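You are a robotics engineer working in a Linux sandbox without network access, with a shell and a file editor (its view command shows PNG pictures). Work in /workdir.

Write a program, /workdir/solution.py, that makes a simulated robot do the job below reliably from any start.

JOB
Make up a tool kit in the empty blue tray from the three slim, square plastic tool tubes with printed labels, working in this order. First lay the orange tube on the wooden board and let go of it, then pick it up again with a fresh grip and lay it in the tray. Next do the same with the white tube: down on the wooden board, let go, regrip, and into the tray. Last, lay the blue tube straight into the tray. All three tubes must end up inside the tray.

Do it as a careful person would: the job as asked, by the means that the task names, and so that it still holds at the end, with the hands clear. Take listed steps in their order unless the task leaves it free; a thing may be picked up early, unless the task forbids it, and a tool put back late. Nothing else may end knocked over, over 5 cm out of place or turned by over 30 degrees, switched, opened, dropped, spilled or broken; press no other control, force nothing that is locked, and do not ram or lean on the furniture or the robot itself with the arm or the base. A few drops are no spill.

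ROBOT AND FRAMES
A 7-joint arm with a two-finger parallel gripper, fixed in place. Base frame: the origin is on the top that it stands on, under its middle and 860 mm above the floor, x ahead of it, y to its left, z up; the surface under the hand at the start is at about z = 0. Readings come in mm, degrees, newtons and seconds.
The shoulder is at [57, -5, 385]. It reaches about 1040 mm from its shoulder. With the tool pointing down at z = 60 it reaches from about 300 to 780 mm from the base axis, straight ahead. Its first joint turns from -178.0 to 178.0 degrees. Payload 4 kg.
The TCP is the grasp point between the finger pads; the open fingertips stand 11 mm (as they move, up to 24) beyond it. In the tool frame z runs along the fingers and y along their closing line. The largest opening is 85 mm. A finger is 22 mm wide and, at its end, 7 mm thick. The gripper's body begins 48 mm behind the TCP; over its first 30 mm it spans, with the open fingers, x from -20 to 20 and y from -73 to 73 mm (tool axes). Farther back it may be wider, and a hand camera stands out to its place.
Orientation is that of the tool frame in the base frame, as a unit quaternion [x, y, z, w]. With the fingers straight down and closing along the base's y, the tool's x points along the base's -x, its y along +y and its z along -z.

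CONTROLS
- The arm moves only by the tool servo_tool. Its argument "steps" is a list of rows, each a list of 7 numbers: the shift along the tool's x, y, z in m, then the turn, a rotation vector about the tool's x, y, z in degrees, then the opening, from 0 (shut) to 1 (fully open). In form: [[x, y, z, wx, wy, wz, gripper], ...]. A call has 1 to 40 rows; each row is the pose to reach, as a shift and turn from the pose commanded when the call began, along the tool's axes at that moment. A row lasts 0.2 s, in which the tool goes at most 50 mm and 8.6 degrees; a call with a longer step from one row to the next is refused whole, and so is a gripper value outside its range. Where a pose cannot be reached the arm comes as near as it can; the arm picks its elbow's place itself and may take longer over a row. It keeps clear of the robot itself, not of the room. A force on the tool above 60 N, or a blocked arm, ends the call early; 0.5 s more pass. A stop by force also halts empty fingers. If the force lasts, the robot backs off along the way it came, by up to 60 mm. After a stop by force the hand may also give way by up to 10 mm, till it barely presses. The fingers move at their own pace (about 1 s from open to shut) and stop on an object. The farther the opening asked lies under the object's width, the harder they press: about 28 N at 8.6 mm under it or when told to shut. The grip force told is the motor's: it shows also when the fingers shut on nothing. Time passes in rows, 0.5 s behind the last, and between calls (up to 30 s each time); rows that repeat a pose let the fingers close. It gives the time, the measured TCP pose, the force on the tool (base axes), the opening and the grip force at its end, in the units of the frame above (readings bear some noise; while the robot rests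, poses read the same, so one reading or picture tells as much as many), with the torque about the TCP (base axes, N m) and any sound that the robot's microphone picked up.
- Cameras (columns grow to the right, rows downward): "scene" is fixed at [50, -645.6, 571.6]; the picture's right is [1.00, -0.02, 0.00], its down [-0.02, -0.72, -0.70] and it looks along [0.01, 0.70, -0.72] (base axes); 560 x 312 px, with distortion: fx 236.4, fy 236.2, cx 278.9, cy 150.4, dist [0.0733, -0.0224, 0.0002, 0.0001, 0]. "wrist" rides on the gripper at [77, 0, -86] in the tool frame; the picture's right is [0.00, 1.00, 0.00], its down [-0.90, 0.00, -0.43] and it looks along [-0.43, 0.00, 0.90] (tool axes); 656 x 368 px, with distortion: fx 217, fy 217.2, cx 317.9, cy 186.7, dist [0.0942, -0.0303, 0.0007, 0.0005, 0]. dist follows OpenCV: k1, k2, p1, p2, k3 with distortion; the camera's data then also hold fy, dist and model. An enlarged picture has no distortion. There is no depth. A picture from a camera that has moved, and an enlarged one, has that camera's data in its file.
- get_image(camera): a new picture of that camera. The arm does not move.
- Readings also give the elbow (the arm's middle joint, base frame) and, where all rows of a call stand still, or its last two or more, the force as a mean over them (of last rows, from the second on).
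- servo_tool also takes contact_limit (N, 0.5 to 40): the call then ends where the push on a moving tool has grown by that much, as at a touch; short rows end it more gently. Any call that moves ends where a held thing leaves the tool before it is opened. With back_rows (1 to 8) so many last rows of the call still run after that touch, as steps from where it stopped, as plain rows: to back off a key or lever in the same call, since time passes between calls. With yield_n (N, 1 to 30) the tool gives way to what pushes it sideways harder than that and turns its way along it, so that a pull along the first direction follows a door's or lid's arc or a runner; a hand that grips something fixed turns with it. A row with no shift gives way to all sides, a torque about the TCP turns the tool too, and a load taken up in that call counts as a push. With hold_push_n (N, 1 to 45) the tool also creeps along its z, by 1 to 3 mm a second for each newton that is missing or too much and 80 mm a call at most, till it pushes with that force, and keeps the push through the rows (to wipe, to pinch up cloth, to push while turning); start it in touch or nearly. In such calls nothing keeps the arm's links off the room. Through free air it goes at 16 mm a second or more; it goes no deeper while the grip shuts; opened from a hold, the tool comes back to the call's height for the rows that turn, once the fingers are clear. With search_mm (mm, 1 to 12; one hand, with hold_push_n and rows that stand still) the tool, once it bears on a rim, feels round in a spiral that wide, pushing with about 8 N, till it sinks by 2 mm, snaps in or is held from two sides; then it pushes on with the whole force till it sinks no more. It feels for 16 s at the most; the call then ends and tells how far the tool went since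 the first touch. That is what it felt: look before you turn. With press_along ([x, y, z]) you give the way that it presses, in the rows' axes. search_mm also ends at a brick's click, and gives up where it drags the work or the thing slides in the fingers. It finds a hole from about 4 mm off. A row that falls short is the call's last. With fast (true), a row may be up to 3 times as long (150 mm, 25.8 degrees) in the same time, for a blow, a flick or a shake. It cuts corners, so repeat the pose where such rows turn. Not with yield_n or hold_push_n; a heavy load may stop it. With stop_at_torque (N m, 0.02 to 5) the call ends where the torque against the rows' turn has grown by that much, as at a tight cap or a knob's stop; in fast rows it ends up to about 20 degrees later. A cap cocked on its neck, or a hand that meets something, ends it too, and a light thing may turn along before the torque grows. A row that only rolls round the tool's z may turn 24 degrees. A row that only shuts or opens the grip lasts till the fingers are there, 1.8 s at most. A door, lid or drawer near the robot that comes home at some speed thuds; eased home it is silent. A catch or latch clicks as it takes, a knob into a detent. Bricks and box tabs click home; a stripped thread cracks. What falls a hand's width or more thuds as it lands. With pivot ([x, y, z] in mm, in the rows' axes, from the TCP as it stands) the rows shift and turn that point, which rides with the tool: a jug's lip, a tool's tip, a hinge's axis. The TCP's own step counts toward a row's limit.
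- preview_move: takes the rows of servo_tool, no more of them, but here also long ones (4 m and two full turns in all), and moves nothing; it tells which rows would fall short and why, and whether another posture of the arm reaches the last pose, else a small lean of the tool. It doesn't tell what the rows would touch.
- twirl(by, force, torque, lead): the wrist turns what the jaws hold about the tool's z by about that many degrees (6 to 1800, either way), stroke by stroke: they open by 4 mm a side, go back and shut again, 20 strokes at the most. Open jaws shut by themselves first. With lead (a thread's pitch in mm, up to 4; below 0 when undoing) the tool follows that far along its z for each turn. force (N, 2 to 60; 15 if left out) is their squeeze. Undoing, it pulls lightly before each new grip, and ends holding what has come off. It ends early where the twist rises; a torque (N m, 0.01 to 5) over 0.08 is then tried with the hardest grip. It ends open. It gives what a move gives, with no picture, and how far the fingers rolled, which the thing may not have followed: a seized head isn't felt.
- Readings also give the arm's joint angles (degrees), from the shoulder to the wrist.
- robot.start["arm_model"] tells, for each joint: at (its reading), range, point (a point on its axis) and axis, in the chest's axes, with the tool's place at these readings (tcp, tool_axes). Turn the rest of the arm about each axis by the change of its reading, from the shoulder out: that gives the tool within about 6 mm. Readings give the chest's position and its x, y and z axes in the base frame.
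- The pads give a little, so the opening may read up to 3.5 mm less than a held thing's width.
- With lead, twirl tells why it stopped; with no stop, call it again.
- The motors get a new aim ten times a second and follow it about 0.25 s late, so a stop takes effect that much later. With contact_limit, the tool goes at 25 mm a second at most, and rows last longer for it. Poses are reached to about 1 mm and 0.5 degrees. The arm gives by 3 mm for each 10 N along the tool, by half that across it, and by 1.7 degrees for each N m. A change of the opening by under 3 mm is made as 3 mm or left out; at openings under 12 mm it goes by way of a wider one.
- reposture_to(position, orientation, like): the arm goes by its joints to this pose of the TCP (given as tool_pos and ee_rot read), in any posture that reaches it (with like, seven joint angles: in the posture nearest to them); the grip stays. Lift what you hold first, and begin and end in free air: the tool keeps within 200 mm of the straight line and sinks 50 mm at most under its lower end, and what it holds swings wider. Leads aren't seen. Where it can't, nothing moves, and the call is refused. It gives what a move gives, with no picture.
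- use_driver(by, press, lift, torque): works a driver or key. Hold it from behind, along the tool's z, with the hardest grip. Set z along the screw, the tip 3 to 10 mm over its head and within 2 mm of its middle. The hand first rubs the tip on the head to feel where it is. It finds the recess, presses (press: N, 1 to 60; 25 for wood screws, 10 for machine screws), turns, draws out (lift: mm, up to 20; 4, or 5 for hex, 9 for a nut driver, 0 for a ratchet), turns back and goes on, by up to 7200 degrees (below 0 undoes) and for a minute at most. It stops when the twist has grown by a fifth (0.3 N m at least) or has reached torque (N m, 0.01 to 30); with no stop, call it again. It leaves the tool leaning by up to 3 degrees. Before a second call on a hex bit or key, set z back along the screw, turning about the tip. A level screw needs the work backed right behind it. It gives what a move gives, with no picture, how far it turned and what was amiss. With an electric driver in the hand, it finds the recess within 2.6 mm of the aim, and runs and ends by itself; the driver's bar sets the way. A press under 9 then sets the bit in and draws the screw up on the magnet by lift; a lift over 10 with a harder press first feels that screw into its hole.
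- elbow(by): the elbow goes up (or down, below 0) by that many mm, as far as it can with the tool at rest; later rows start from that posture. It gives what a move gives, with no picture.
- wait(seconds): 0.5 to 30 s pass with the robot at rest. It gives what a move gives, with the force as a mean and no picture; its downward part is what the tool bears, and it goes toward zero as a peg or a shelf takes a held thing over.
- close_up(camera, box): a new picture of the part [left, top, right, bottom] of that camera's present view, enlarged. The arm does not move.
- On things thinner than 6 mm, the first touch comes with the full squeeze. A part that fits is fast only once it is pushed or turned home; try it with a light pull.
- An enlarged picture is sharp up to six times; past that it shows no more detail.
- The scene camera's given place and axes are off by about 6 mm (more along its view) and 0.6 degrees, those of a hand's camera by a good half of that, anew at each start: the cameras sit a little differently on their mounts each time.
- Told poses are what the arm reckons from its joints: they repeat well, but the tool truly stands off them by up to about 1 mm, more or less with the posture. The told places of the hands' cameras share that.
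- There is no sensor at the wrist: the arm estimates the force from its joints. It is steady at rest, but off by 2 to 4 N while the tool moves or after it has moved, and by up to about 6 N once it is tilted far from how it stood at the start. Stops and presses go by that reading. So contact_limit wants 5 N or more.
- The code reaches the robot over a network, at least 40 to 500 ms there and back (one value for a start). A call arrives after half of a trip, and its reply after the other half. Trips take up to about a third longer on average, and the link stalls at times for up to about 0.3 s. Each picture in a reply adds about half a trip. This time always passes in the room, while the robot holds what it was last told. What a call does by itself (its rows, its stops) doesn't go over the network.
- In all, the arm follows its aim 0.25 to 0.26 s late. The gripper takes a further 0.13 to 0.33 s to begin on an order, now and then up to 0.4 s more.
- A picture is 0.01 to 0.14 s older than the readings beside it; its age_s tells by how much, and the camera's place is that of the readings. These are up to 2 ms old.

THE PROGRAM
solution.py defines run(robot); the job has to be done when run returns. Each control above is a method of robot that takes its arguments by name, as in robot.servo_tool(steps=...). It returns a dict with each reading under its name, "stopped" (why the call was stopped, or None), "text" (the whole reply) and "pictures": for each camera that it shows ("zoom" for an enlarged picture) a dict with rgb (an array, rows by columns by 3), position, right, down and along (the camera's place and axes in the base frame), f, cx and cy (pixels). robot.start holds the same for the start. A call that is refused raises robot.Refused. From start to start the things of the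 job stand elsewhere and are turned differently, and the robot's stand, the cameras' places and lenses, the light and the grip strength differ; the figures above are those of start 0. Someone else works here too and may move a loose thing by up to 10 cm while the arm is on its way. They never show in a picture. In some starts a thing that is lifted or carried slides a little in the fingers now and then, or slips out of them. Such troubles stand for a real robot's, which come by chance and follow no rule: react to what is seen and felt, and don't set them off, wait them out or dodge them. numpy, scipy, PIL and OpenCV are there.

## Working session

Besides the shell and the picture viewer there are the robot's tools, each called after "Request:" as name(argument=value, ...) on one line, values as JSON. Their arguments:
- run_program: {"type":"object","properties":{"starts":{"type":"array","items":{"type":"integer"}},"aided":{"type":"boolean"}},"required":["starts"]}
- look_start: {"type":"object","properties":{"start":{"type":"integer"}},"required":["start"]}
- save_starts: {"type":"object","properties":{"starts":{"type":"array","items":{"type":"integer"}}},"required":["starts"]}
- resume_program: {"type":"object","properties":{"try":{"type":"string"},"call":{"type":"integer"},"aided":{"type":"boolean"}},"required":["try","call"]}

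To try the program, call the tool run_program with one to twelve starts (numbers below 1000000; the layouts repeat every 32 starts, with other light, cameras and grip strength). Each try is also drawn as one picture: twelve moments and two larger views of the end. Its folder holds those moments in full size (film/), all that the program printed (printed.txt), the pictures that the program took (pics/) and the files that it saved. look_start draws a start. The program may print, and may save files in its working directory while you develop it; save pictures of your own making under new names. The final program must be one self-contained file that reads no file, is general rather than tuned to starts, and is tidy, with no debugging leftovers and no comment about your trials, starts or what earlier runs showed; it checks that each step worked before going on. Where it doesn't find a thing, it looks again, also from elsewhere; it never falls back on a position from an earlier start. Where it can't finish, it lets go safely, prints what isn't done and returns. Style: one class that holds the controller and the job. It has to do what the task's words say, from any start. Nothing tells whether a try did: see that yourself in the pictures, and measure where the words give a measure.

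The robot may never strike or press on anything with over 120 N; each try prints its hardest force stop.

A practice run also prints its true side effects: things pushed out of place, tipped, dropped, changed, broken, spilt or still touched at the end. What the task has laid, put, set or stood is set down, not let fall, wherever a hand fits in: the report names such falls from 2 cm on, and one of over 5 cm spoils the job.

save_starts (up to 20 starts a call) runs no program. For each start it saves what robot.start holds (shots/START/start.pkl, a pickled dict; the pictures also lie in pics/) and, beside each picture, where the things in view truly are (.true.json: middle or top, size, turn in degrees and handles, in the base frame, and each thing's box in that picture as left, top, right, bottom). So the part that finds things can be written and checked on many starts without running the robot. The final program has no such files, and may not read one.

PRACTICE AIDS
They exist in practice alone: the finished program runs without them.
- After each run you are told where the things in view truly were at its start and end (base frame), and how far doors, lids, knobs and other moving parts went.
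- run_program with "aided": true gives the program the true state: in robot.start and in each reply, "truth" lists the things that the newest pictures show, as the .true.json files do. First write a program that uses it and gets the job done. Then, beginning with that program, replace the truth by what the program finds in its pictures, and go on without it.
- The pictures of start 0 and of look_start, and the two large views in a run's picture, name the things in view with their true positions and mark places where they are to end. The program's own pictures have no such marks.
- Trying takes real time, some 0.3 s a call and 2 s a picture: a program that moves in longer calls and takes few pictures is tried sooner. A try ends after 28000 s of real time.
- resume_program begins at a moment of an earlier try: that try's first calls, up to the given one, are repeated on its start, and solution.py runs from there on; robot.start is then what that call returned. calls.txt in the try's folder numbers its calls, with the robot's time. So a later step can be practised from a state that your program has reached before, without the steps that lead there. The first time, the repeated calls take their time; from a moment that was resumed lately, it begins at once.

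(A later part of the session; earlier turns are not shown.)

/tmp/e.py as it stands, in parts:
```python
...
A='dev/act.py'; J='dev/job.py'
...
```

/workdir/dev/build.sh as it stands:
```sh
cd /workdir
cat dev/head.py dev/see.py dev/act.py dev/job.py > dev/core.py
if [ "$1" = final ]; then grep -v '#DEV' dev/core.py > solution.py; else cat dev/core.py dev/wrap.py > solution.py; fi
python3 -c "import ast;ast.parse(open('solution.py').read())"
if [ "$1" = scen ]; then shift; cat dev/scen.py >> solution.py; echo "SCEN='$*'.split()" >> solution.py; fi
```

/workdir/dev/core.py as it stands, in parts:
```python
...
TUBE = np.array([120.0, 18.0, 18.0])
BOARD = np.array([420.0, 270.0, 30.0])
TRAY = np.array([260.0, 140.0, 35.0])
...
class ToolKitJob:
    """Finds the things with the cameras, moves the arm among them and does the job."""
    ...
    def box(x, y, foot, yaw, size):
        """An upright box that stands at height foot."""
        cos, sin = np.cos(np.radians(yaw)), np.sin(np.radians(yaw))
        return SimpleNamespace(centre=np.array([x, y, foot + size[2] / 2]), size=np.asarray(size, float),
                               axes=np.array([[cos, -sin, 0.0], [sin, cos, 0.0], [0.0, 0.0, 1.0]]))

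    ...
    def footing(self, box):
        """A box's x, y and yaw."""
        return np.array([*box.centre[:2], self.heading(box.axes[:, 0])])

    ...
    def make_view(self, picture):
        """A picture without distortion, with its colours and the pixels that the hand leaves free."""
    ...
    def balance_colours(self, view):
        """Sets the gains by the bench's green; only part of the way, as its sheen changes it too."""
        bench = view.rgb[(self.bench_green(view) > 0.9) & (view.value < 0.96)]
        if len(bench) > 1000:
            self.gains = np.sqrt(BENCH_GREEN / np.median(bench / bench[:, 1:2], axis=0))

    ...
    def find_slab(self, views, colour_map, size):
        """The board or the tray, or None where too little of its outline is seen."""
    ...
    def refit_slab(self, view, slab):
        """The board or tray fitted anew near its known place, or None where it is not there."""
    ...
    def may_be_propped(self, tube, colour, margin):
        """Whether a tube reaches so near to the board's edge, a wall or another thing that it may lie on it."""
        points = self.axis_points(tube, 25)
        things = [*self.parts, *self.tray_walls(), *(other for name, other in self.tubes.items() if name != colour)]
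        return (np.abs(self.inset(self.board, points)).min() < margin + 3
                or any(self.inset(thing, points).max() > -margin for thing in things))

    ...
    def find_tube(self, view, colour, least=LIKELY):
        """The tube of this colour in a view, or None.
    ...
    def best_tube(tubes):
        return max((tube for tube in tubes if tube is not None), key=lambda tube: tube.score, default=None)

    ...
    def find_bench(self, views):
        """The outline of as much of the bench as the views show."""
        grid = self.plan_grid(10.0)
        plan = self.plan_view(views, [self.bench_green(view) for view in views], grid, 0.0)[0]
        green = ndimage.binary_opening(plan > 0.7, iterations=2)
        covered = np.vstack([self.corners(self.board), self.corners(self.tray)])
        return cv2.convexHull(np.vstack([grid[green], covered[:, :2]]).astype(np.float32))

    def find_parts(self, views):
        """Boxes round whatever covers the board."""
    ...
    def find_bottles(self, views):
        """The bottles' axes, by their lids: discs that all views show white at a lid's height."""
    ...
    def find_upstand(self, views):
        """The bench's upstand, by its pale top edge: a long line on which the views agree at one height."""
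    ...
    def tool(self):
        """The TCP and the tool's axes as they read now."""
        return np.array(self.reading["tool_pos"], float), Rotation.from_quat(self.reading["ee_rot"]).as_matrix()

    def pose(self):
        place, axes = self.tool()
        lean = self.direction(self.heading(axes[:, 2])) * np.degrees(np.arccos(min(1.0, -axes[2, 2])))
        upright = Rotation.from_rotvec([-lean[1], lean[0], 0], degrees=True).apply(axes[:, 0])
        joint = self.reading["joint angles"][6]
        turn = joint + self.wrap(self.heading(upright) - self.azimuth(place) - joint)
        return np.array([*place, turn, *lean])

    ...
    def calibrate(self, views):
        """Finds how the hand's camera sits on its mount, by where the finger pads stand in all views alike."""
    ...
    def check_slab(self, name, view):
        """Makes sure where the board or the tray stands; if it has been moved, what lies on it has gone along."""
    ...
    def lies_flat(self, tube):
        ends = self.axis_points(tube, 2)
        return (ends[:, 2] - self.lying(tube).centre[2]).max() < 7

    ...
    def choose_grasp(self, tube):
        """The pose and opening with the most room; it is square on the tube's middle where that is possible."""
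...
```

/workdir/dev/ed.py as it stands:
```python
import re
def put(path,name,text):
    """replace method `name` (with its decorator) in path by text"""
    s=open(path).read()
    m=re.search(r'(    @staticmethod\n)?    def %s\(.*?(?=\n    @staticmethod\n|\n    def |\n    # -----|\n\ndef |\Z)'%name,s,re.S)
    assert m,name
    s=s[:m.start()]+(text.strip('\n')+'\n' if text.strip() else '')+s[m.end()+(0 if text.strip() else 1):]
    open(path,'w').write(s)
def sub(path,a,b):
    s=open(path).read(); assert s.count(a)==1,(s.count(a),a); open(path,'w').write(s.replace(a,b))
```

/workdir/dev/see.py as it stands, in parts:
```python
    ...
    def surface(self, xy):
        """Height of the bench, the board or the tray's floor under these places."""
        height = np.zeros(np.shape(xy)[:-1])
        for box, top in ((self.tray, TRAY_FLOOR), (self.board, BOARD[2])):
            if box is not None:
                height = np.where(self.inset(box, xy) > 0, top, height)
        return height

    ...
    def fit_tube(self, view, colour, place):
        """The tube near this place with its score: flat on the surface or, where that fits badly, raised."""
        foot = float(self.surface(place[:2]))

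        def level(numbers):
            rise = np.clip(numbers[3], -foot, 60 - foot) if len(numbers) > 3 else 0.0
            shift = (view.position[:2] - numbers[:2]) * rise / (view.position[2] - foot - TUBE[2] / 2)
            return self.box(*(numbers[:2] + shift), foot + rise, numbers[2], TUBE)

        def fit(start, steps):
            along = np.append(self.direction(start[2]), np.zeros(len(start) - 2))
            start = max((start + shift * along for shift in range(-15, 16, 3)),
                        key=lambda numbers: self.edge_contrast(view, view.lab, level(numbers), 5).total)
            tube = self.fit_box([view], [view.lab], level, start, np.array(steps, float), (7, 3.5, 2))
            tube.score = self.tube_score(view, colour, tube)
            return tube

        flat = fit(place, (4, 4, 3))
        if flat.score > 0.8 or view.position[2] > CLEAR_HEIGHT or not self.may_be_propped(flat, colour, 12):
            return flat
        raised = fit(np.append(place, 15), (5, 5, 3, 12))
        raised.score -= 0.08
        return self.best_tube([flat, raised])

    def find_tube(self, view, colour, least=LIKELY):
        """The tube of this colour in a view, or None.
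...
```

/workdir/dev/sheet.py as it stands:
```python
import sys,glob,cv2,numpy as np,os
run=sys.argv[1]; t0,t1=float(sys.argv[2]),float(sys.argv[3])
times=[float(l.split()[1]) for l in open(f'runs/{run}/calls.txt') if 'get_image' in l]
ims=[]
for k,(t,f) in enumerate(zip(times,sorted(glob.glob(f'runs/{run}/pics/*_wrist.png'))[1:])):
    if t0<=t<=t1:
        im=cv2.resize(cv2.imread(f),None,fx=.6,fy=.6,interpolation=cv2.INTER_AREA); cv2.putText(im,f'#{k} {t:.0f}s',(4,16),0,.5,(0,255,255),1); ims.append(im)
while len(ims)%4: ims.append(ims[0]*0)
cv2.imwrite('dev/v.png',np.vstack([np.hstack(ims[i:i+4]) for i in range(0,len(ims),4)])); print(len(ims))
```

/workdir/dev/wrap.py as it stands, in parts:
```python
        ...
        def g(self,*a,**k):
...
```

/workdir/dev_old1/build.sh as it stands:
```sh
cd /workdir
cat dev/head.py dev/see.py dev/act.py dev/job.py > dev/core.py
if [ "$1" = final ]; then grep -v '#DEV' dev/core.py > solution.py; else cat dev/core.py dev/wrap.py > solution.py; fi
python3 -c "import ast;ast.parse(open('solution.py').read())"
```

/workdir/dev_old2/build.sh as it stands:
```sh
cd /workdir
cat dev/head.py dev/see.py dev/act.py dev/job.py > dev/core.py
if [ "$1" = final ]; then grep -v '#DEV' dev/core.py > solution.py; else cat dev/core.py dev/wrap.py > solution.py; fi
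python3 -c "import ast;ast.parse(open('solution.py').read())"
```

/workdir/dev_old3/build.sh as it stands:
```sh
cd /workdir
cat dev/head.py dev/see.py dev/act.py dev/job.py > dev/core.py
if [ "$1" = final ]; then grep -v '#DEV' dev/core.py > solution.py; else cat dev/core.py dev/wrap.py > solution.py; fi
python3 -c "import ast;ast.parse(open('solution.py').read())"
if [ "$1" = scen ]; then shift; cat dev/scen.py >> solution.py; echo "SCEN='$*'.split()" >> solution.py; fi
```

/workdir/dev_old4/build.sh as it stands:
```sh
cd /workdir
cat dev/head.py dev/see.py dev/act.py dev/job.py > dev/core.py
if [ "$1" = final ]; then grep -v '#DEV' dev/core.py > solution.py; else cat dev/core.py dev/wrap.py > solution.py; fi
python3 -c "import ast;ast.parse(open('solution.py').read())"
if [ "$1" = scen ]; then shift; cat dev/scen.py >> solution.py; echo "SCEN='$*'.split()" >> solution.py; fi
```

```bash
cd /workdir && grep -v ' move ' runs/024_start130/log.txt | cut -c1-330 | sed -n '1,60p'
```

```text
   0.0 restore_posture [] -> None j[ 22.  23. -20. 101.   9.  58. 135.]
   2.2 find_slab [[420. 270.  30.]] -> <[346.5 -38.4  15. ] y3 p0 s0.95> ERR [-3.5 20.6  0. ] -0.3 tilt 0
  34.2 find_slab [[420. 270.  30.]] -> <[347.9 -59.6  15. ] y3 p0 s0.73>
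  34.2 find_parts [] -> [<[455.8 -59.   47.5] y9 p0>,<[244.  -36.   47.5] y90 p0>]
  34.2 find_bottles [] -> [<[-80. 450. 146.] y0 p0>,<[270. 400. 146.] y0 p0>,<[275. 495. 146.] y0 p0>,<[180. 475. 146.] y0 p0>,<[180. 385. 146.] y0 p0>]
  34.2 find_upstand [] -> <[202.3 560.8  66. ] y0 p0>
  34.2 find_slab [[260. 140.  35.]] -> <[579.8 403.2  17.5] y84 p0 s0.87> ERR [-1.2 -0.8 13.5] -0.5 tilt None
  34.2 survey [] -> Noneorange<[370.3 363.4   9. ] y84 p0 s0.97> blue<[ 579.9 -296.     9. ] y14 p0 s0.96> white<[ 299.6 -285.9    9. ] y147 p0 s0.85> cam [ 0.3 -0.9  5.4]
  34.2 >> transfer [orange,board]
  34.2 restore_posture [] -> None j[-20.  14.  34.  86.  -9.  71.   9.]
  34.2 choose_grasp [] -> [369. 329.  29.  37.  -6.   1.] w48 room0.79
  50.4 find_tube [orange] -> <[370.6 363.4   9. ] y83 p0 s1.19> ERR [-0.4 -1.6  0. ] 0.5 tilt 0 #7
  50.4 locate [orange] -> <[370.6 363.4   9. ] y83 p0 s1.19> ERR [-0.4 -1.6  0. ] 0.5 tilt 0 #7
  50.4 choose_grasp [] -> [369. 329.  29.  37.  -6.   1.] w48 room0.79
  60.1 set_opening [6.00] -> None open 17.8 z 28.6 F[-1.2, -1.7, 0.4] 
  60.1 measure_held [] -> None<[34. -0. 20.] y0 p0> ERR [-0.2 -1.7 -1. ] 0.4 tilt 5 #8
  64.5 pick [orange] -> True
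  64.5 choose_board_place [] -> [365. -93.  59. 110.  -0.   0.] merit 0.80
  69.5 measure_held [] -> None<[34. -0. 20.] y0 p0> ERR [-0.1 -2.2 -1.2] 0.1 tilt 0 #9
  69.5 refit_slab [] -> <[346.1 -56.9  15. ] y3 p0 s0.84> ERR [-3.9  2.1  0. ] 0.3 tilt 0
  69.5 choose_board_place [] -> [365. -93.  59. 110.  -0.   0.] merit 0.97
  79.6 set_down [[365. -93.  59. 110.  -0.   0.]] -> True
  81.7 set_opening [48] -> None open 47.9 z 58.1 F[0.4, -1.7, -0.2] 
  84.0 lay [board] -> True
  84.0 refit_slab [] -> <[346.6 -57.5  15. ] y3 p0 s0.88> ERR [-3.4  1.5  0. ] 0.0 tilt 0
  84.0 find_tube [orange] -> <[363.7 -58.5  39. ] y93 p0 s1.01> ERR [-0.3 -1.5  0. ] 0.1 tilt 0 #10
  84.0 locate [orange] -> <[363.7 -58.5  39. ] y93 p0 s1.01> ERR [-0.3 -1.5  0. ] 0.1 tilt 0 #10
  84.0 rests_on [board] -> True
  84.0 transfer [orange,board] -> None
  84.0 >> transfer [orange,tray]
  84.0 restore_posture [] -> None j[-27.  35. -13. 130.  25.  17.  85.]
  84.0 choose_grasp [] -> [364. -59.  57. 104.   0.   0.] w48 room0.85
  86.4 find_tube [orange] -> <[362.9 -59.2  39. ] y93 p0 s1.02> ERR [-1.1 -2.2  0. ] 0.4 tilt 0 #11
  86.4 locate [orange] -> <[362.9 -59.2  39. ] y93 p0 s1.02> ERR [-1.1 -2.2  0. ] 0.4 tilt 0 #11
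  86.4 choose_grasp [] -> [363. -59.  57. 104.   0.   0.] w48 room0.84
  95.9 set_opening [6.00] -> None open 17.8 z 57.1 F[-0.7, -0.5, 0.2] 
  95.9 measure_held [] -> None<[-0.   0.  18.1] y0 p-0> ERR [-0.3 -1.6 -0. ] -0.0 tilt 0 #12
 100.2 pick [orange] -> True
 100.2 choose_tray_place [] -> [580. 403.  31.  76.   0.  -0.] merit [0.91,0.85,[ 0.  0. 30.]]
 107.3 measure_held [] -> None<[-0.   0.  18.1] y0 p-0> ERR [ 0.1 -1.4 -0.4] -0.3 tilt 0 #13
 107.3 refit_slab [] -> <[580.8 402.6  17.5] y84 p0 s1.00> ERR [-0.2 -1.4 13.5] -0.5 tilt None
 107.3 choose_tray_place [] -> [581. 403.  31.  76.   0.  -0.] merit [0.92,0.85,[ 0.  0. 30.]]
 119.1 set_down [[581. 403.  31.  76.   0.  -0.]] -> True
 121.2 set_opening [27.00] -> None open 27.3 z 31.1 F[-0.7, -2.9, -0.6] 
 123.8 lay [tray] -> True
 123.8 refit_slab [] -> <[581.  402.5  17.5] y84 p0 s1.00> ERR [ 0.  -1.5 13.5] -0.4 tilt None
 123.8 find_tube [orange] -> <[581.2 402.6  13. ] y114 p0 s1.20> ERR [ 0.2 -1.4  0. ] -0.3 tilt 0 #14
 123.8 locate [orange] -> <[581.2 402.6  13. ] y114 p0 s1.20> ERR [ 0.2 -1.4  0. ] -0.3 tilt 0 #14
 123.8 rests_on [tray] -> True
 123.8 transfer [orange,tray] -> None
 123.8 >> transfer [white,board]
 123.8 restore_posture [] -> None j[ 30.  65. -19.  52.  18.  64.  67.]
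 123.8 choose_grasp [] -> [ 300. -286.   27.   17.    0.    0.] w48 room1.00
 130.8 find_tube [white] -> <[ 301.2 -287.1    9. ] y147 p0 s1.13> ERR [-1.8  0.9  0. ] 0.1 tilt 0 #15
 130.8 locate [white] -> <[ 301.2 -287.1    9. ] y147 p0 s1.13> ERR [-1.8  0.9  0. ] 0.1 tilt 0 #15
 130.8 choose_grasp [] -> [ 301. -287.   27.   17.    0.    0.] w48 room1.00
 140.3 set_opening [6.00] -> None open 17.8 z 26.1 F[0.6, -2.2, 3.7] 
 140.3 measure_held [] -> None<[ 0.   0.  17.1] y0 p-0> ERR [-1.9  1.  -0. ] 0.4 tilt 0 #16
 145.0 pick [white] -> True
 145.0 choose_board_place [] -> [ 365. -104.   56.   -8.   -0.    0.] merit 0.86
```

```bash
cd /workdir && cp dev/final_v1.py solution.py; python3 dev/sheet.py 023_start130 140 212; sed -n '72,96p' runs/023_start130/calls.txt | tr '\n' ';'; sed -n '60,100p' <(grep -v ' move ' runs/024_start130/log.txt) | cut -c1-200
```

```text
8
72 160.7 s servo_tool;73 163.0 s servo_tool;74 163.4 s get_image;75 165.3 s servo_tool;76 166.6 s servo_tool;77 167.0 s get_image;78 168.9 s servo_tool;79 170.2 s servo_tool;80 175.3 s servo_tool;81 177.1 s servo_tool;82 179.1 s servo_tool;83 181.3 s servo_tool;84 182.6 s servo_tool;85 183.9 s servo_tool;86 184.3 s get_image;87 186.2 s servo_tool;88 187.5 s servo_tool;89 189.1 s servo_tool;90 189.5 s get_image;91 191.4 s servo_tool;92 196.4 s servo_tool;93 198.8 s servo_tool;94 199.1 s get_image;95 200.9 s servo_tool;96 203.1 s servo_tool; 145.0 choose_board_place [] -> [ 365. -104.   56.   -8.   -0.    0.] merit 0.86
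 148.0 measure_held [] -> None<[ 0.   0.  17.1] y0 p-0> ERR [-1.5  0.8  0. ] 0.1 tilt 0 #17
 148.0 refit_slab [] -> <[349.3 -58.9  15. ] y2 p0 s0.79> ERR [-0.7  0.1  0. ] -0.5 tilt 0
 148.0 choose_board_place [] -> [ 365. -104.   56.   -8.   -0.    0.] merit 0.92
 158.1 set_down [[ 365. -104.   56.   -8.   -0.    0.]] -> True
 160.2 set_opening [48] -> None open 47.9 z 56.2 F[-0.2, -0.6, 0.2] 
 162.6 lay [board] -> True
 162.6 refit_slab [] -> <[352.6 -59.7  15. ] y2 p0 s0.78> ERR [ 2.6 -0.7  0. ] -1.4 tilt 0
 162.6 find_tube [white] -> <[ 366.1 -103.9   39. ] y-27 p0 s1.02> ERR [-1.9  1.1  0. ] 0.2 tilt 0 #18
 162.6 locate [white] -> <[ 366.1 -103.9   39. ] y-27 p0 s1.02> ERR [-1.9  1.1  0. ] 0.2 tilt 0 #18
 162.6 rests_on [board] -> True
 162.6 transfer [white,board] -> None
 162.6 >> transfer [white,tray]
 162.6 restore_posture [] -> None j[-12.  34.   9. 130. -18.  17.  10.]
 162.6 choose_grasp [] -> [ 366. -104.   57.   -8.    0.    0.] w48 room1.00
 164.8 find_tube [white] -> <[ 366.2 -104.5   39. ] y153 p0 s1.05> ERR [-1.8  0.5  0. ] 0.4 tilt 0 #19
 164.8 locate [white] -> <[ 366.2 -104.5   39. ] y153 p0 s1.05> ERR [-1.8  0.5  0. ] 0.4 tilt 0 #19
 164.8 choose_grasp [] -> [ 366. -104.   57.   -8.    0.    0.] w48 room1.00
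 174.4 set_opening [6.00] -> None open 17.8 z 56.6 F[-0.2, -0.9, 0.4] 
 174.4 measure_held [] -> None<[ 0.   0.  17.6] y0 p0> ERR [-1.6  0.9 -0. ] 0.5 tilt 0 #20
 178.7 pick [white] -> True
 178.7 choose_tray_place [] -> [552. 360.  31.  62.  -0.   0.] merit [0.81,0.76,[-45.  24.  15.]]
 184.6 measure_held [] -> None<[ 2.   0.  17.6] y0 p0> ERR [ 0.3 -0.2  0.5] 0.2 tilt 1 #21
 184.6 refit_slab [] -> <[580.6 403.7  17.5] y84 p0 s1.00> ERR [-0.4 -0.3 13.5] -0.3 tilt None
 184.6 choose_tray_place [] -> [552. 360.  31.  63.  -0.   0.] merit [0.87,0.75,[-45.  24.  15.]]
 196.4 set_down [[552. 360.  31.  63.  -0.   0.]] -> True
 198.5 set_opening [27.00] -> None open 26.9 z 30.6 F[0.0, -1.7, 0.3] 
 201.0 lay [tray] -> True
 201.0 refit_slab [] -> <[580.9 403.9  17.5] y84 p0 s1.00> ERR [-0.1 -0.1 13.5] -0.2 tilt None
 201.0 find_tube [white] -> <[552.4 360.7  13. ] y98 p0 s1.19> ERR [ 0.4 -2.3  0. ] -0.0 tilt 0 #22
 201.0 locate [white] -> <[552.4 360.7  13. ] y98 p0 s1.19> ERR [ 0.4 -2.3  0. ] -0.0 tilt 0 #22
 201.0 rests_on [tray] -> True
 201.0 transfer [white,tray] -> None
 201.0 >> transfer [blue,tray]
 201.0 restore_posture [] -> None j[ 29.  58. -15.  68.  15.  55.  53.]
 201.0 choose_grasp [] -> [ 580. -296.   27.   43.    0.    0.] w48 room1.00
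 207.0 find_tube [blue] -> <[ 580.1 -296.4    9. ] y13 p0 s1.19> ERR [-1.9 -0.4  0. ] 0.1 tilt 0 #23
 207.0 locate [blue] -> <[ 580.1 -296.4    9. ] y13 p0 s1.19> ERR [-1.9 -0.4  0. ] 0.1 tilt 0 #23
 207.0 choose_grasp [] -> [ 580. -296.   27.   43.    0.    0.] w48 room1.00
 216.6 set_opening [6.00] -> None open 5.6 z 26.9 F[-0.7, -2.5, 0.6] 
 219.0 set_opening [48] -> None open 47.9 z 26.8 F[-0.7, -2.5, 0.5] 
```

View /workdir/dev/v.png

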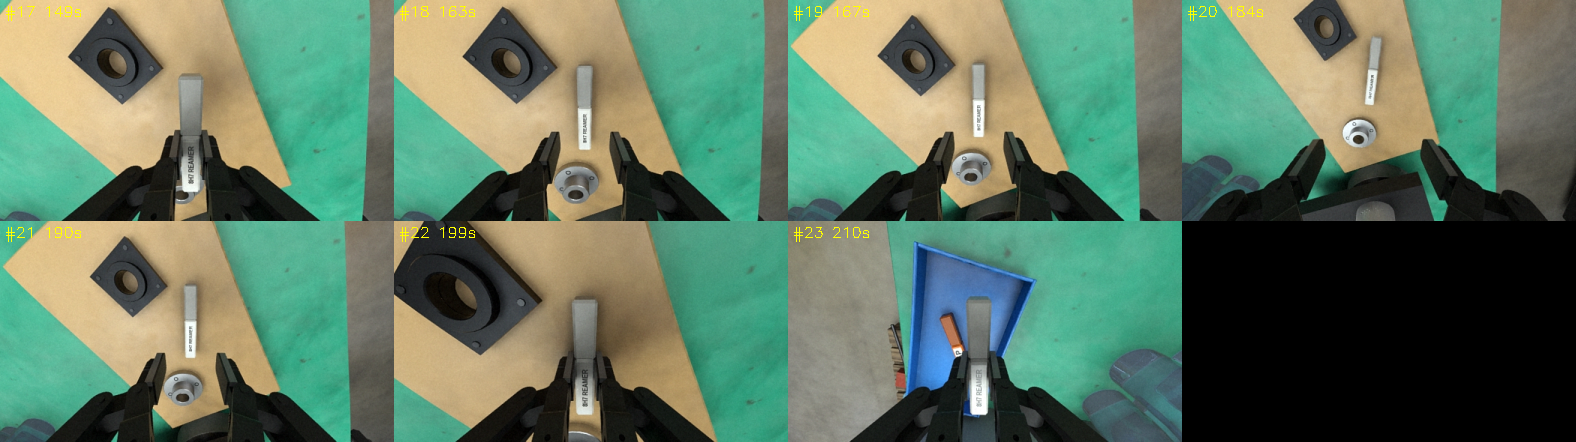

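```bash
cd /workdir && cat runs/023_start130/pics/095_wrist.json; echo; cat > dev/replay.py <<'E'
import sys,glob,json,pickle,cv2,numpy as np
sys.path.insert(0,'dev')
from core import *
np.set_printoptions(suppress=True,linewidth=200,precision=1)
def load(f):
    d=json.load(open(f[:-4]+'.json')); d['rgb']=cv2.imread(f)[...,::-1].copy(); return d
def setup(run,start):
    s=pickle.load(open(f'shots/{start%32}/start.pkl','rb'))
    J=ToolKitJob(SimpleNamespace(start=s))
    fs=sorted(glob.glob(f'runs/{run}/pics/*_wrist.png')); first=load(fs[0])
    a=Rotation.from_quat(s['ee_rot']).as_matrix(); p=np.array(s['tool_pos'])
    cam=lambda d:np.array([d['right'],d['down'],d['along']]).T
    w=s['pictures']['wrist']; R=a.T@cam(w); t=(np.array(w['position'])-p)@a
    J.balance_colours(J.make_view(first))
    def look(k,opening=85):
        d={**first,**load(fs[k+1])}; A=cam(d)@R.T; P=np.array(d['position'])-A@t
        rot=Rotation.from_matrix(A)
        J.reading={**s,'tool_pos':P.tolist(),'ee_rot':rot.as_quat().tolist(),'opening':opening,'joint angles':[0,0,0,0,0,60,0]}
        v=J.make_view(d); v.tool=J.tool(); v.position+=v.tool[1]@J.camera_shift; return v
    def survey(n=7):
        views=[look(k) for k in range(n)]; J.calibrate(views)
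        J.board=J.find_slab(views,J.wood,BOARD); J.parts=J.find_parts(views); J.bottles=J.find_bottles(views); J.upstand=J.find_upstand(views)
        J.tray=J.find_slab(views,J.tray_blue,TRAY); J.bench=J.find_bench(views)
        for c in('orange','blue','white'):
            tb=J.best_tube([J.find_tube(v,c) for v in views])
            if tb is not None: J.tubes[c]=tb
        return views
    return J,look,survey
def show(J,b): return None if b is None else (b.centre.round(0).tolist(),round(float(J.footing(b)[2])),b.size.round().tolist(),round(float(getattr(b,'score',0)),2))
E
sh dev/build.sh final; cat > dev/t29.py <<'E'
from replay import *
J,look,survey=setup('023_start130',130); survey()
print('board',show(J,J.board)); print([show(J,p) for p in J.parts]); print([show(J,p) for p in J.bottles],show(J,J.upstand)); print({c:show(J,t) for c,t in J.tubes.items()})
J.tubes.pop('orange')
for k in(9,10,17,18,19):
    v=look(k); print(k,J.pose(),show(J,J.refit_slab(v,J.board)))
    if k in (10,18): J.check_slab('board',v)
    if k>17:
        t=J.tubes['white']=J.find_tube(v,'white'); g=J.choose_grasp(t); print('   ',show(J,t),J.may_be_propped(t,'white',8),J.lies_flat(t),g.pose,g.room,g.opening)
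E
python3 dev/t29.py
```

```text
{"position": [434.2, -139.6, 206.8], "right": [-0.4509, -0.8926, 0.0022], "down": [-0.8064, 0.4084, 0.4278], "along": [-0.3827, 0.1912, -0.9039], "f": 217.0, "cx": 317.9, "cy": 186.7, "fy": 217.2, "dist": [0.0942, -0.0303, 0.0007, 0.0005, 0], "model": "radial", "age_s": 0.039}
board ([348.0, -60.0, 15.0], 3, [420.0, 270.0, 30.0], 0.73)
[([456.0, -58.0, 48.0], 14, [73.0, 74.0, 35.0], 0.0), ([244.0, -36.0, 48.0], 90, [76.0, 76.0, 35.0], 0.0)]
[([-80.0, 450.0, 146.0], 0, [0.0, 0.0, 292.0], 0.0), ([270.0, 400.0, 146.0], 0, [0.0, 0.0, 292.0], 0.0), ([180.0, 475.0, 146.0], 0, [0.0, 0.0, 292.0], 0.0), ([275.0, 495.0, 146.0], 0, [0.0, 0.0, 292.0], 0.0), ([180.0, 385.0, 146.0], 0, [0.0, 0.0, 292.0], 0.0)] ([194.0, 560.0, 66.0], 0, [3000.0, 16.0, 132.0], 0.0)
{'orange': ([370.0, 363.0, 9.0], 84, [120.0, 18.0, 18.0], 0.97), 'blue': ([579.0, -295.0, 9.0], 13, [120.0, 18.0, 18.0], 0.97), 'white': ([299.0, -289.0, 9.0], 149, [120.0, 18.0, 18.0], 0.85)}
9 [363.9 -93.8 121.2 110.1  -0.1  -0.3] ([346.0, -57.0, 15.0], 3, [420.0, 270.0, 30.0], 0.77)
10 [365.5 -94.9 120.5 110.1  -0.1  -0.2] ([346.0, -57.0, 15.0], 3, [420.0, 270.0, 30.0], 0.88)
17 [ 366.6 -104.6  119.4   -7.7   -0.1   -0.2] ([349.0, -61.0, 15.0], 2, [420.0, 270.0, 30.0], 0.76)
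18 [ 366.  -104.   119.8   -8.     0.1   -0.1] ([351.0, -60.0, 15.0], 2, [420.0, 270.0, 30.0], 0.78)
    ([366.0, -104.0, 39.0], 153, [120.0, 18.0, 18.0], 0.85) False True [ 365.9 -103.7   57.    -8.     0.     0. ] 1.0 48
19 [ 366.1 -104.2  151.9   -8.     0.    -0.1] ([345.0, -60.0, 15.0], 2, [420.0, 270.0, 30.0], 0.84)
    ([367.0, -104.0, 39.0], 153, [120.0, 18.0, 18.0], 0.99) False True [ 366.6 -104.3   57.    -7.8    0.     0. ] 1.0 48
```

```bash
cd /workdir && cat > dev/t30.py <<'E'
from replay import *
J,look,survey=setup('023_start130',130); survey()
J.tubes.pop('orange'); rng=np.random.default_rng(0)
B=J.footing(J.board); cs=J.camera_shift.copy(); print(cs)
for i in range(14):
    J.board=J.box(*(B[:2]+rng.normal(0,1,2)),0,B[2]+rng.normal(0,.3),BOARD); J.camera_shift=cs+rng.normal(0,.3,3)
    v=look(18); r=J.refit_slab(v,J.board)
    J.tubes['white']=J.box(366,-104,30,153,TUBE)
    t=J.tubes['white']=J.find_tube(v,'white'); v=look(19); t2=J.find_tube(v,'white')
    print(show(J,r),show(J,t),show(J,t2),[(c.centre.round().tolist(),round(float(c.score),2)) for c in J.dbg if c.score>0.3 and c is not t2])
E
python3 dev/t30.py; for k in 099 109 114; do cat runs/023_start130/pics/${k}_wrist.json | cut -c1-130; echo; done
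```

```text
[ 0.2 -1.1  5.5]
([344.0, -60.0, 15.0], 2, [420.0, 270.0, 30.0], 0.77) ([366.0, -104.0, 39.0], 153, [120.0, 18.0, 18.0], 1.05) ([367.0, -104.0, 39.0], 153, [120.0, 18.0, 18.0], 0.99) [([367.0, -104.0, 39.0], 0.99)]
([344.0, -60.0, 15.0], 2, [420.0, 270.0, 30.0], 0.76) ([366.0, -103.0, 39.0], 153, [120.0, 18.0, 18.0], 1.05) ([366.0, -104.0, 39.0], 153, [120.0, 18.0, 18.0], 0.99) [([366.0, -104.0, 39.0], 0.99), ([366.0, -104.0, 39.0], 0.99)]
([344.0, -58.0, 15.0], 3, [420.0, 270.0, 30.0], 0.78) ([366.0, -104.0, 39.0], 153, [120.0, 18.0, 18.0], 1.05) ([366.0, -104.0, 39.0], 153, [120.0, 18.0, 18.0], 1.0) [([366.0, -104.0, 39.0], 0.99), ([366.0, -104.0, 39.0], 0.99)]
([352.0, -60.0, 15.0], 2, [420.0, 270.0, 30.0], 0.78) ([366.0, -104.0, 39.0], 153, [120.0, 18.0, 18.0], 1.05) ([367.0, -104.0, 39.0], 153, [120.0, 18.0, 18.0], 0.99) [([367.0, -104.0, 39.0], 0.98)]
([354.0, -59.0, 15.0], 1, [420.0, 270.0, 30.0], 0.79) ([366.0, -104.0, 39.0], 153, [120.0, 18.0, 18.0], 1.05) ([363.0, -102.0, 31.0], 153, [120.0, 18.0, 18.0], 1.01) [([366.0, -104.0, 39.0], 0.99), ([366.0, -104.0, 39.0], 0.99)]
([351.0, -60.0, 15.0], 2, [420.0, 270.0, 30.0], 0.76) ([366.0, -104.0, 39.0], 153, [120.0, 18.0, 18.0], 1.05) ([367.0, -104.0, 39.0], 153, [120.0, 18.0, 18.0], 0.99) [([367.0, -104.0, 39.0], 0.99)]
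([346.0, -57.0, 15.0], 3, [420.0, 270.0, 30.0], 0.72) ([366.0, -104.0, 39.0], 153, [120.0, 18.0, 18.0], 1.05) ([368.0, -104.0, 39.0], 153, [120.0, 18.0, 18.0], 0.96) [([368.0, -104.0, 39.0], 0.96), ([368.0, -104.0, 39.0], 0.96)]
([352.0, -61.0, 15.0], 1, [420.0, 270.0, 30.0], 0.73) ([366.0, -104.0, 39.0], 153, [120.0, 18.0, 18.0], 1.05) ([367.0, -105.0, 39.0], 153, [120.0, 18.0, 18.0], 0.96) [([367.0, -105.0, 39.0], 0.96), ([367.0, -105.0, 39.0], 0.95)]
([358.0, -59.0, 15.0], 1, [420.0, 270.0, 30.0], 0.76) ([366.0, -104.0, 39.0], 153, [120.0, 18.0, 18.0], 1.05) ([366.0, -104.0, 39.0], 153, [120.0, 18.0, 18.0], 0.99) [([366.0, -104.0, 39.0], 0.98)]
([344.0, -60.0, 15.0], 2, [420.0, 270.0, 30.0], 0.77) ([366.0, -104.0, 39.0], 153, [120.0, 18.0, 18.0], 1.05) ([367.0, -104.0, 39.0], 153, [120.0, 18.0, 18.0], 1.0) [([367.0, -104.0, 39.0], 1.0), ([367.0, -104.0, 39.0], 1.0)]
([350.0, -60.0, 15.0], 2, [420.0, 270.0, 30.0], 0.8) ([366.0, -104.0, 39.0], 153, [120.0, 18.0, 18.0], 1.05) ([366.0, -104.0, 39.0], 153, [120.0, 18.0, 18.0], 1.0) [([366.0, -104.0, 39.0], 0.99), ([366.0, -104.0, 39.0], 1.0)]
([353.0, -59.0, 15.0], 2, [420.0, 270.0, 30.0], 0.76) ([365.0, -104.0, 39.0], 153, [120.0, 18.0, 18.0], 1.05) ([366.0, -104.0, 39.0], 153, [120.0, 18.0, 18.0], 0.98) [([366.0, -104.0, 39.0], 0.98)]
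([353.0, -59.0, 15.0], 2, [420.0, 270.0, 30.0], 0.76) ([366.0, -103.0, 39.0], 153, [120.0, 18.0, 18.0], 1.05) ([366.0, -104.0, 39.0], 153, [120.0, 18.0, 18.0], 0.99) [([367.0, -104.0, 39.0], 0.98)]
([353.0, -58.0, 15.0], 2, [420.0, 270.0, 30.0], 0.79) ([366.0, -104.0, 39.0], 153, [120.0, 18.0, 18.0], 1.05) ([366.0, -104.0, 39.0], 153, [120.0, 18.0, 18.0], 1.0) [([366.0, -104.0, 39.0], 1.0), ([366.0, -104.0, 39.0], 1.0)]
{"position": [434.4, -139.8, 238.8], "right": [-0.4512, -0.8924, 0.0021], "down": [-0.8061, 0.4086, 0.4282], "along": [-0.383, 0.1

{"position": [407.3, -120.3, 301.1], "right": [-0.3411, -0.94, 0.0042], "down": [-0.8457, 0.3088, 0.4352], "along": [-0.4104, 0.14

{"position": [435.2, -140.5, 239.2], "right": [-0.4487, -0.8937, 0.0012], "down": [-0.8061, 0.4052, 0.4311], "along": [-0.3858, 0.
```

```bash
cd /workdir && (timeout 500 python3 dev/t9.py 2>&1 | tail -4); python3 - <<'E'
import sys; sys.path.insert(0,'dev')
from ed import *
sub('dev/see.py','''        raised.score -= 0.08
        return self.best_tube([flat, raised])''','''        raised.score -= 0.08
        if self.lies_flat(raised) and self.surface(raised.centre) == foot:
            return flat
        return self.best_tube([flat, raised])''')
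E
sh dev/build.sh final; python3 dev/t30.py | cut -c1-220 | sed -n 5,7p; cat dev/t9.py | head -50
```

```text
           ~~~~~~~~~~~~~~~~~~~~~~~~~~~~~~~~~~~~~~~~~~~~~~~~~~~~~~~^^
    raise self._value
TypeError: 'NoneType' object is not subscriptable
([352.0, -60.0, 15.0], 2, [420.0, 270.0, 30.0], 0.78) ([366.0, -104.0, 39.0], 153, [120.0, 18.0, 18.0], 1.05) ([367.0, -104.0, 39.0], 153, [120.0, 18.0, 18.0], 0.99) [([367.0, -104.0, 39.0], 0.98)]
([354.0, -59.0, 15.0], 1, [420.0, 270.0, 30.0], 0.79) ([366.0, -104.0, 39.0], 153, [120.0, 18.0, 18.0], 1.05) ([366.0, -104.0, 39.0], 153, [120.0, 18.0, 18.0], 0.99) [([366.0, -104.0, 39.0], 0.99)]
([351.0, -60.0, 15.0], 2, [420.0, 270.0, 30.0], 0.76) ([366.0, -104.0, 39.0], 153, [120.0, 18.0, 18.0], 1.05) ([367.0, -104.0, 39.0], 153, [120.0, 18.0, 18.0], 0.99) [([367.0, -104.0, 39.0], 0.99)]
import sys,os; sys.path.insert(0,'dev')
from t8 import *
import multiprocessing as mp,time,json
cv2.setNumThreads(1)
CAST=os.environ.get('CAST'); BAL=os.environ.get('BAL','1')=='1'
def one(f):
    es=list(data.looks(f)); J=job(); R=[]
    if not es: return R
    rng=np.random.default_rng(len(f)+sum(map(ord,f))); g=np.exp(rng.uniform(-1,1,3)*float(CAST or 0))
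    for e in es: e['pic']=dict(e['pic'],rgb=np.uint8(np.clip(e['pic']['rgb']*g,0,255)))
    if BAL: J.balance_colours(J.make_view(dict(es[0]['pic'],rgb=np.uint8(np.clip(cv2.imread(f[:-7]+'pics/000_wrist.png')[...,::-1]*g,0,255)))))
    V=[view(J,e) for e in es if e['by']==['survey','overview']]; J.calibrate(V); sh=J.camera_shift; gains=J.gains
    w=[e['world'] for e in es if e['world']['tray'] is not None]
    if w: J.board=w[0]['board']; J.tray=w[0]['tray']; bench=J.find_bench(V)
    for n,e in enumerate(es):
        if e['world']['held'] is not None or not w: continue
        if e['reading']['tool_pos'][2]>300 and os.environ.get('FAR','1')=='0': continue
        if e['world']['tray'] is None: e['world']=dict(w[0])
        J=job(e); J.camera_shift=sh; J.gains=gains; J.bench=bench; v=view(J,e)
        for c in('orange','white','blue'):
            t=e['tubes'].get(c); J.tubes={k:b for k,b in e['world']['tubes'].items() if k!=c}
            t0=time.time(); J.find_tube(v,c); t0=time.time()-t0
            vis=False; p=e['last'][c]
            if t:
                b=J.box(*p[:2],p[2]-9,t['yaw'],TUBE); b.size=TUBE+[8,6,0]
                px=J.project(v,b.centre+np.array([[x,y,.3] for x in np.linspace(-.5,.5,9) for y in(-.5,.5)])*b.size@b.axes.T)
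                vis=J.sample(v.free,px).min()>0.9 and np.linalg.norm((p-v.position)[:2])<0.9*v.position[2]+20 and p[2]<45 and abs(p[2]-9-J.surface(p[:2]))<4
            D=[(b.score,getattr(b,'dbg',None),b.centre) for b in J.dbg]
            tr=[d for d in D if np.linalg.norm(d[2][:2]-p[:2])<10]; fa=[d for d in D if np.linalg.norm(d[2][:2]-p[:2])>=10]
            R.append(dict(id=e['id'],c=c,vis=vis,near=v.position[2]<330,true=max(tr,key=lambda x:x[0],default=(-1,None,p)),false=max(fa,key=lambda x:x[0],default=(0,None,None)),p=p,t=t0,tilt=t and t["tilt"]))
    return R
if __name__=='__main__':
    import glob
    fs=sorted(sum([glob.glob(f'runs/{a}/log.pkl') for a in sys.argv[1:] or['00[89]_*','010_start6*']],[]))
    R=sum(mp.Pool(2).map(one,fs,1),[]); pickle.dump(R,open('dev/t9.pkl','wb'))
    np.set_printoptions(precision=2)
    [print("ROLLED",c,sorted(round(float(x["true"][0]),2) for x in R if x["c"]==c and x["vis"] and x["near"] and x["tilt"] in(90,180))[:14]) for c in("orange","white","blue")]
    for near in(True,False):
      for c in('orange','white','blue'):
        r=[x for x in R if x['c']==c and x['near']==near]; tr=np.array([x['true'][0] for x in r if x['vis']]); fa=np.array([x['false'][0] for x in r])
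        if len(tr): print('near' if near else 'far',c,len(tr),'true',np.percentile(tr,[0,5,15,50]),'false',np.percentile(fa,[90,98,100]))
    for x in sorted([x for x in R if x['vis'] and x['near']],key=lambda x:x['true'][0])[:9]+sorted([x for x in R if x['vis'] and not x['near'] and x['p'][2]<10],key=lambda x:x['true'][0])[:4]: print('T',x['id'],x['c'],'%.2f'%x['true'][0],np.array(x['true'][1]) if x['true'][1] else '',x['p'])
    for x in sorted([x for x in R if x['false'][0]>max(0,x['true'][0])],key=lambda x:-x['false'][0])[:9]: print('F',x['id'],x['c'],'%.2f'%x['false'][0],np.array(x['false'][1]),x['false'][2].round(),x['p'],'%.2f'%x['true'][0])
```

```bash
cd /workdir && sh dev/build.sh final && cp solution.py dev/final_v2.py && md5sum solution.py
```

```text
86cece8935b4645d09c7f27cd7036be3  solution.py
```

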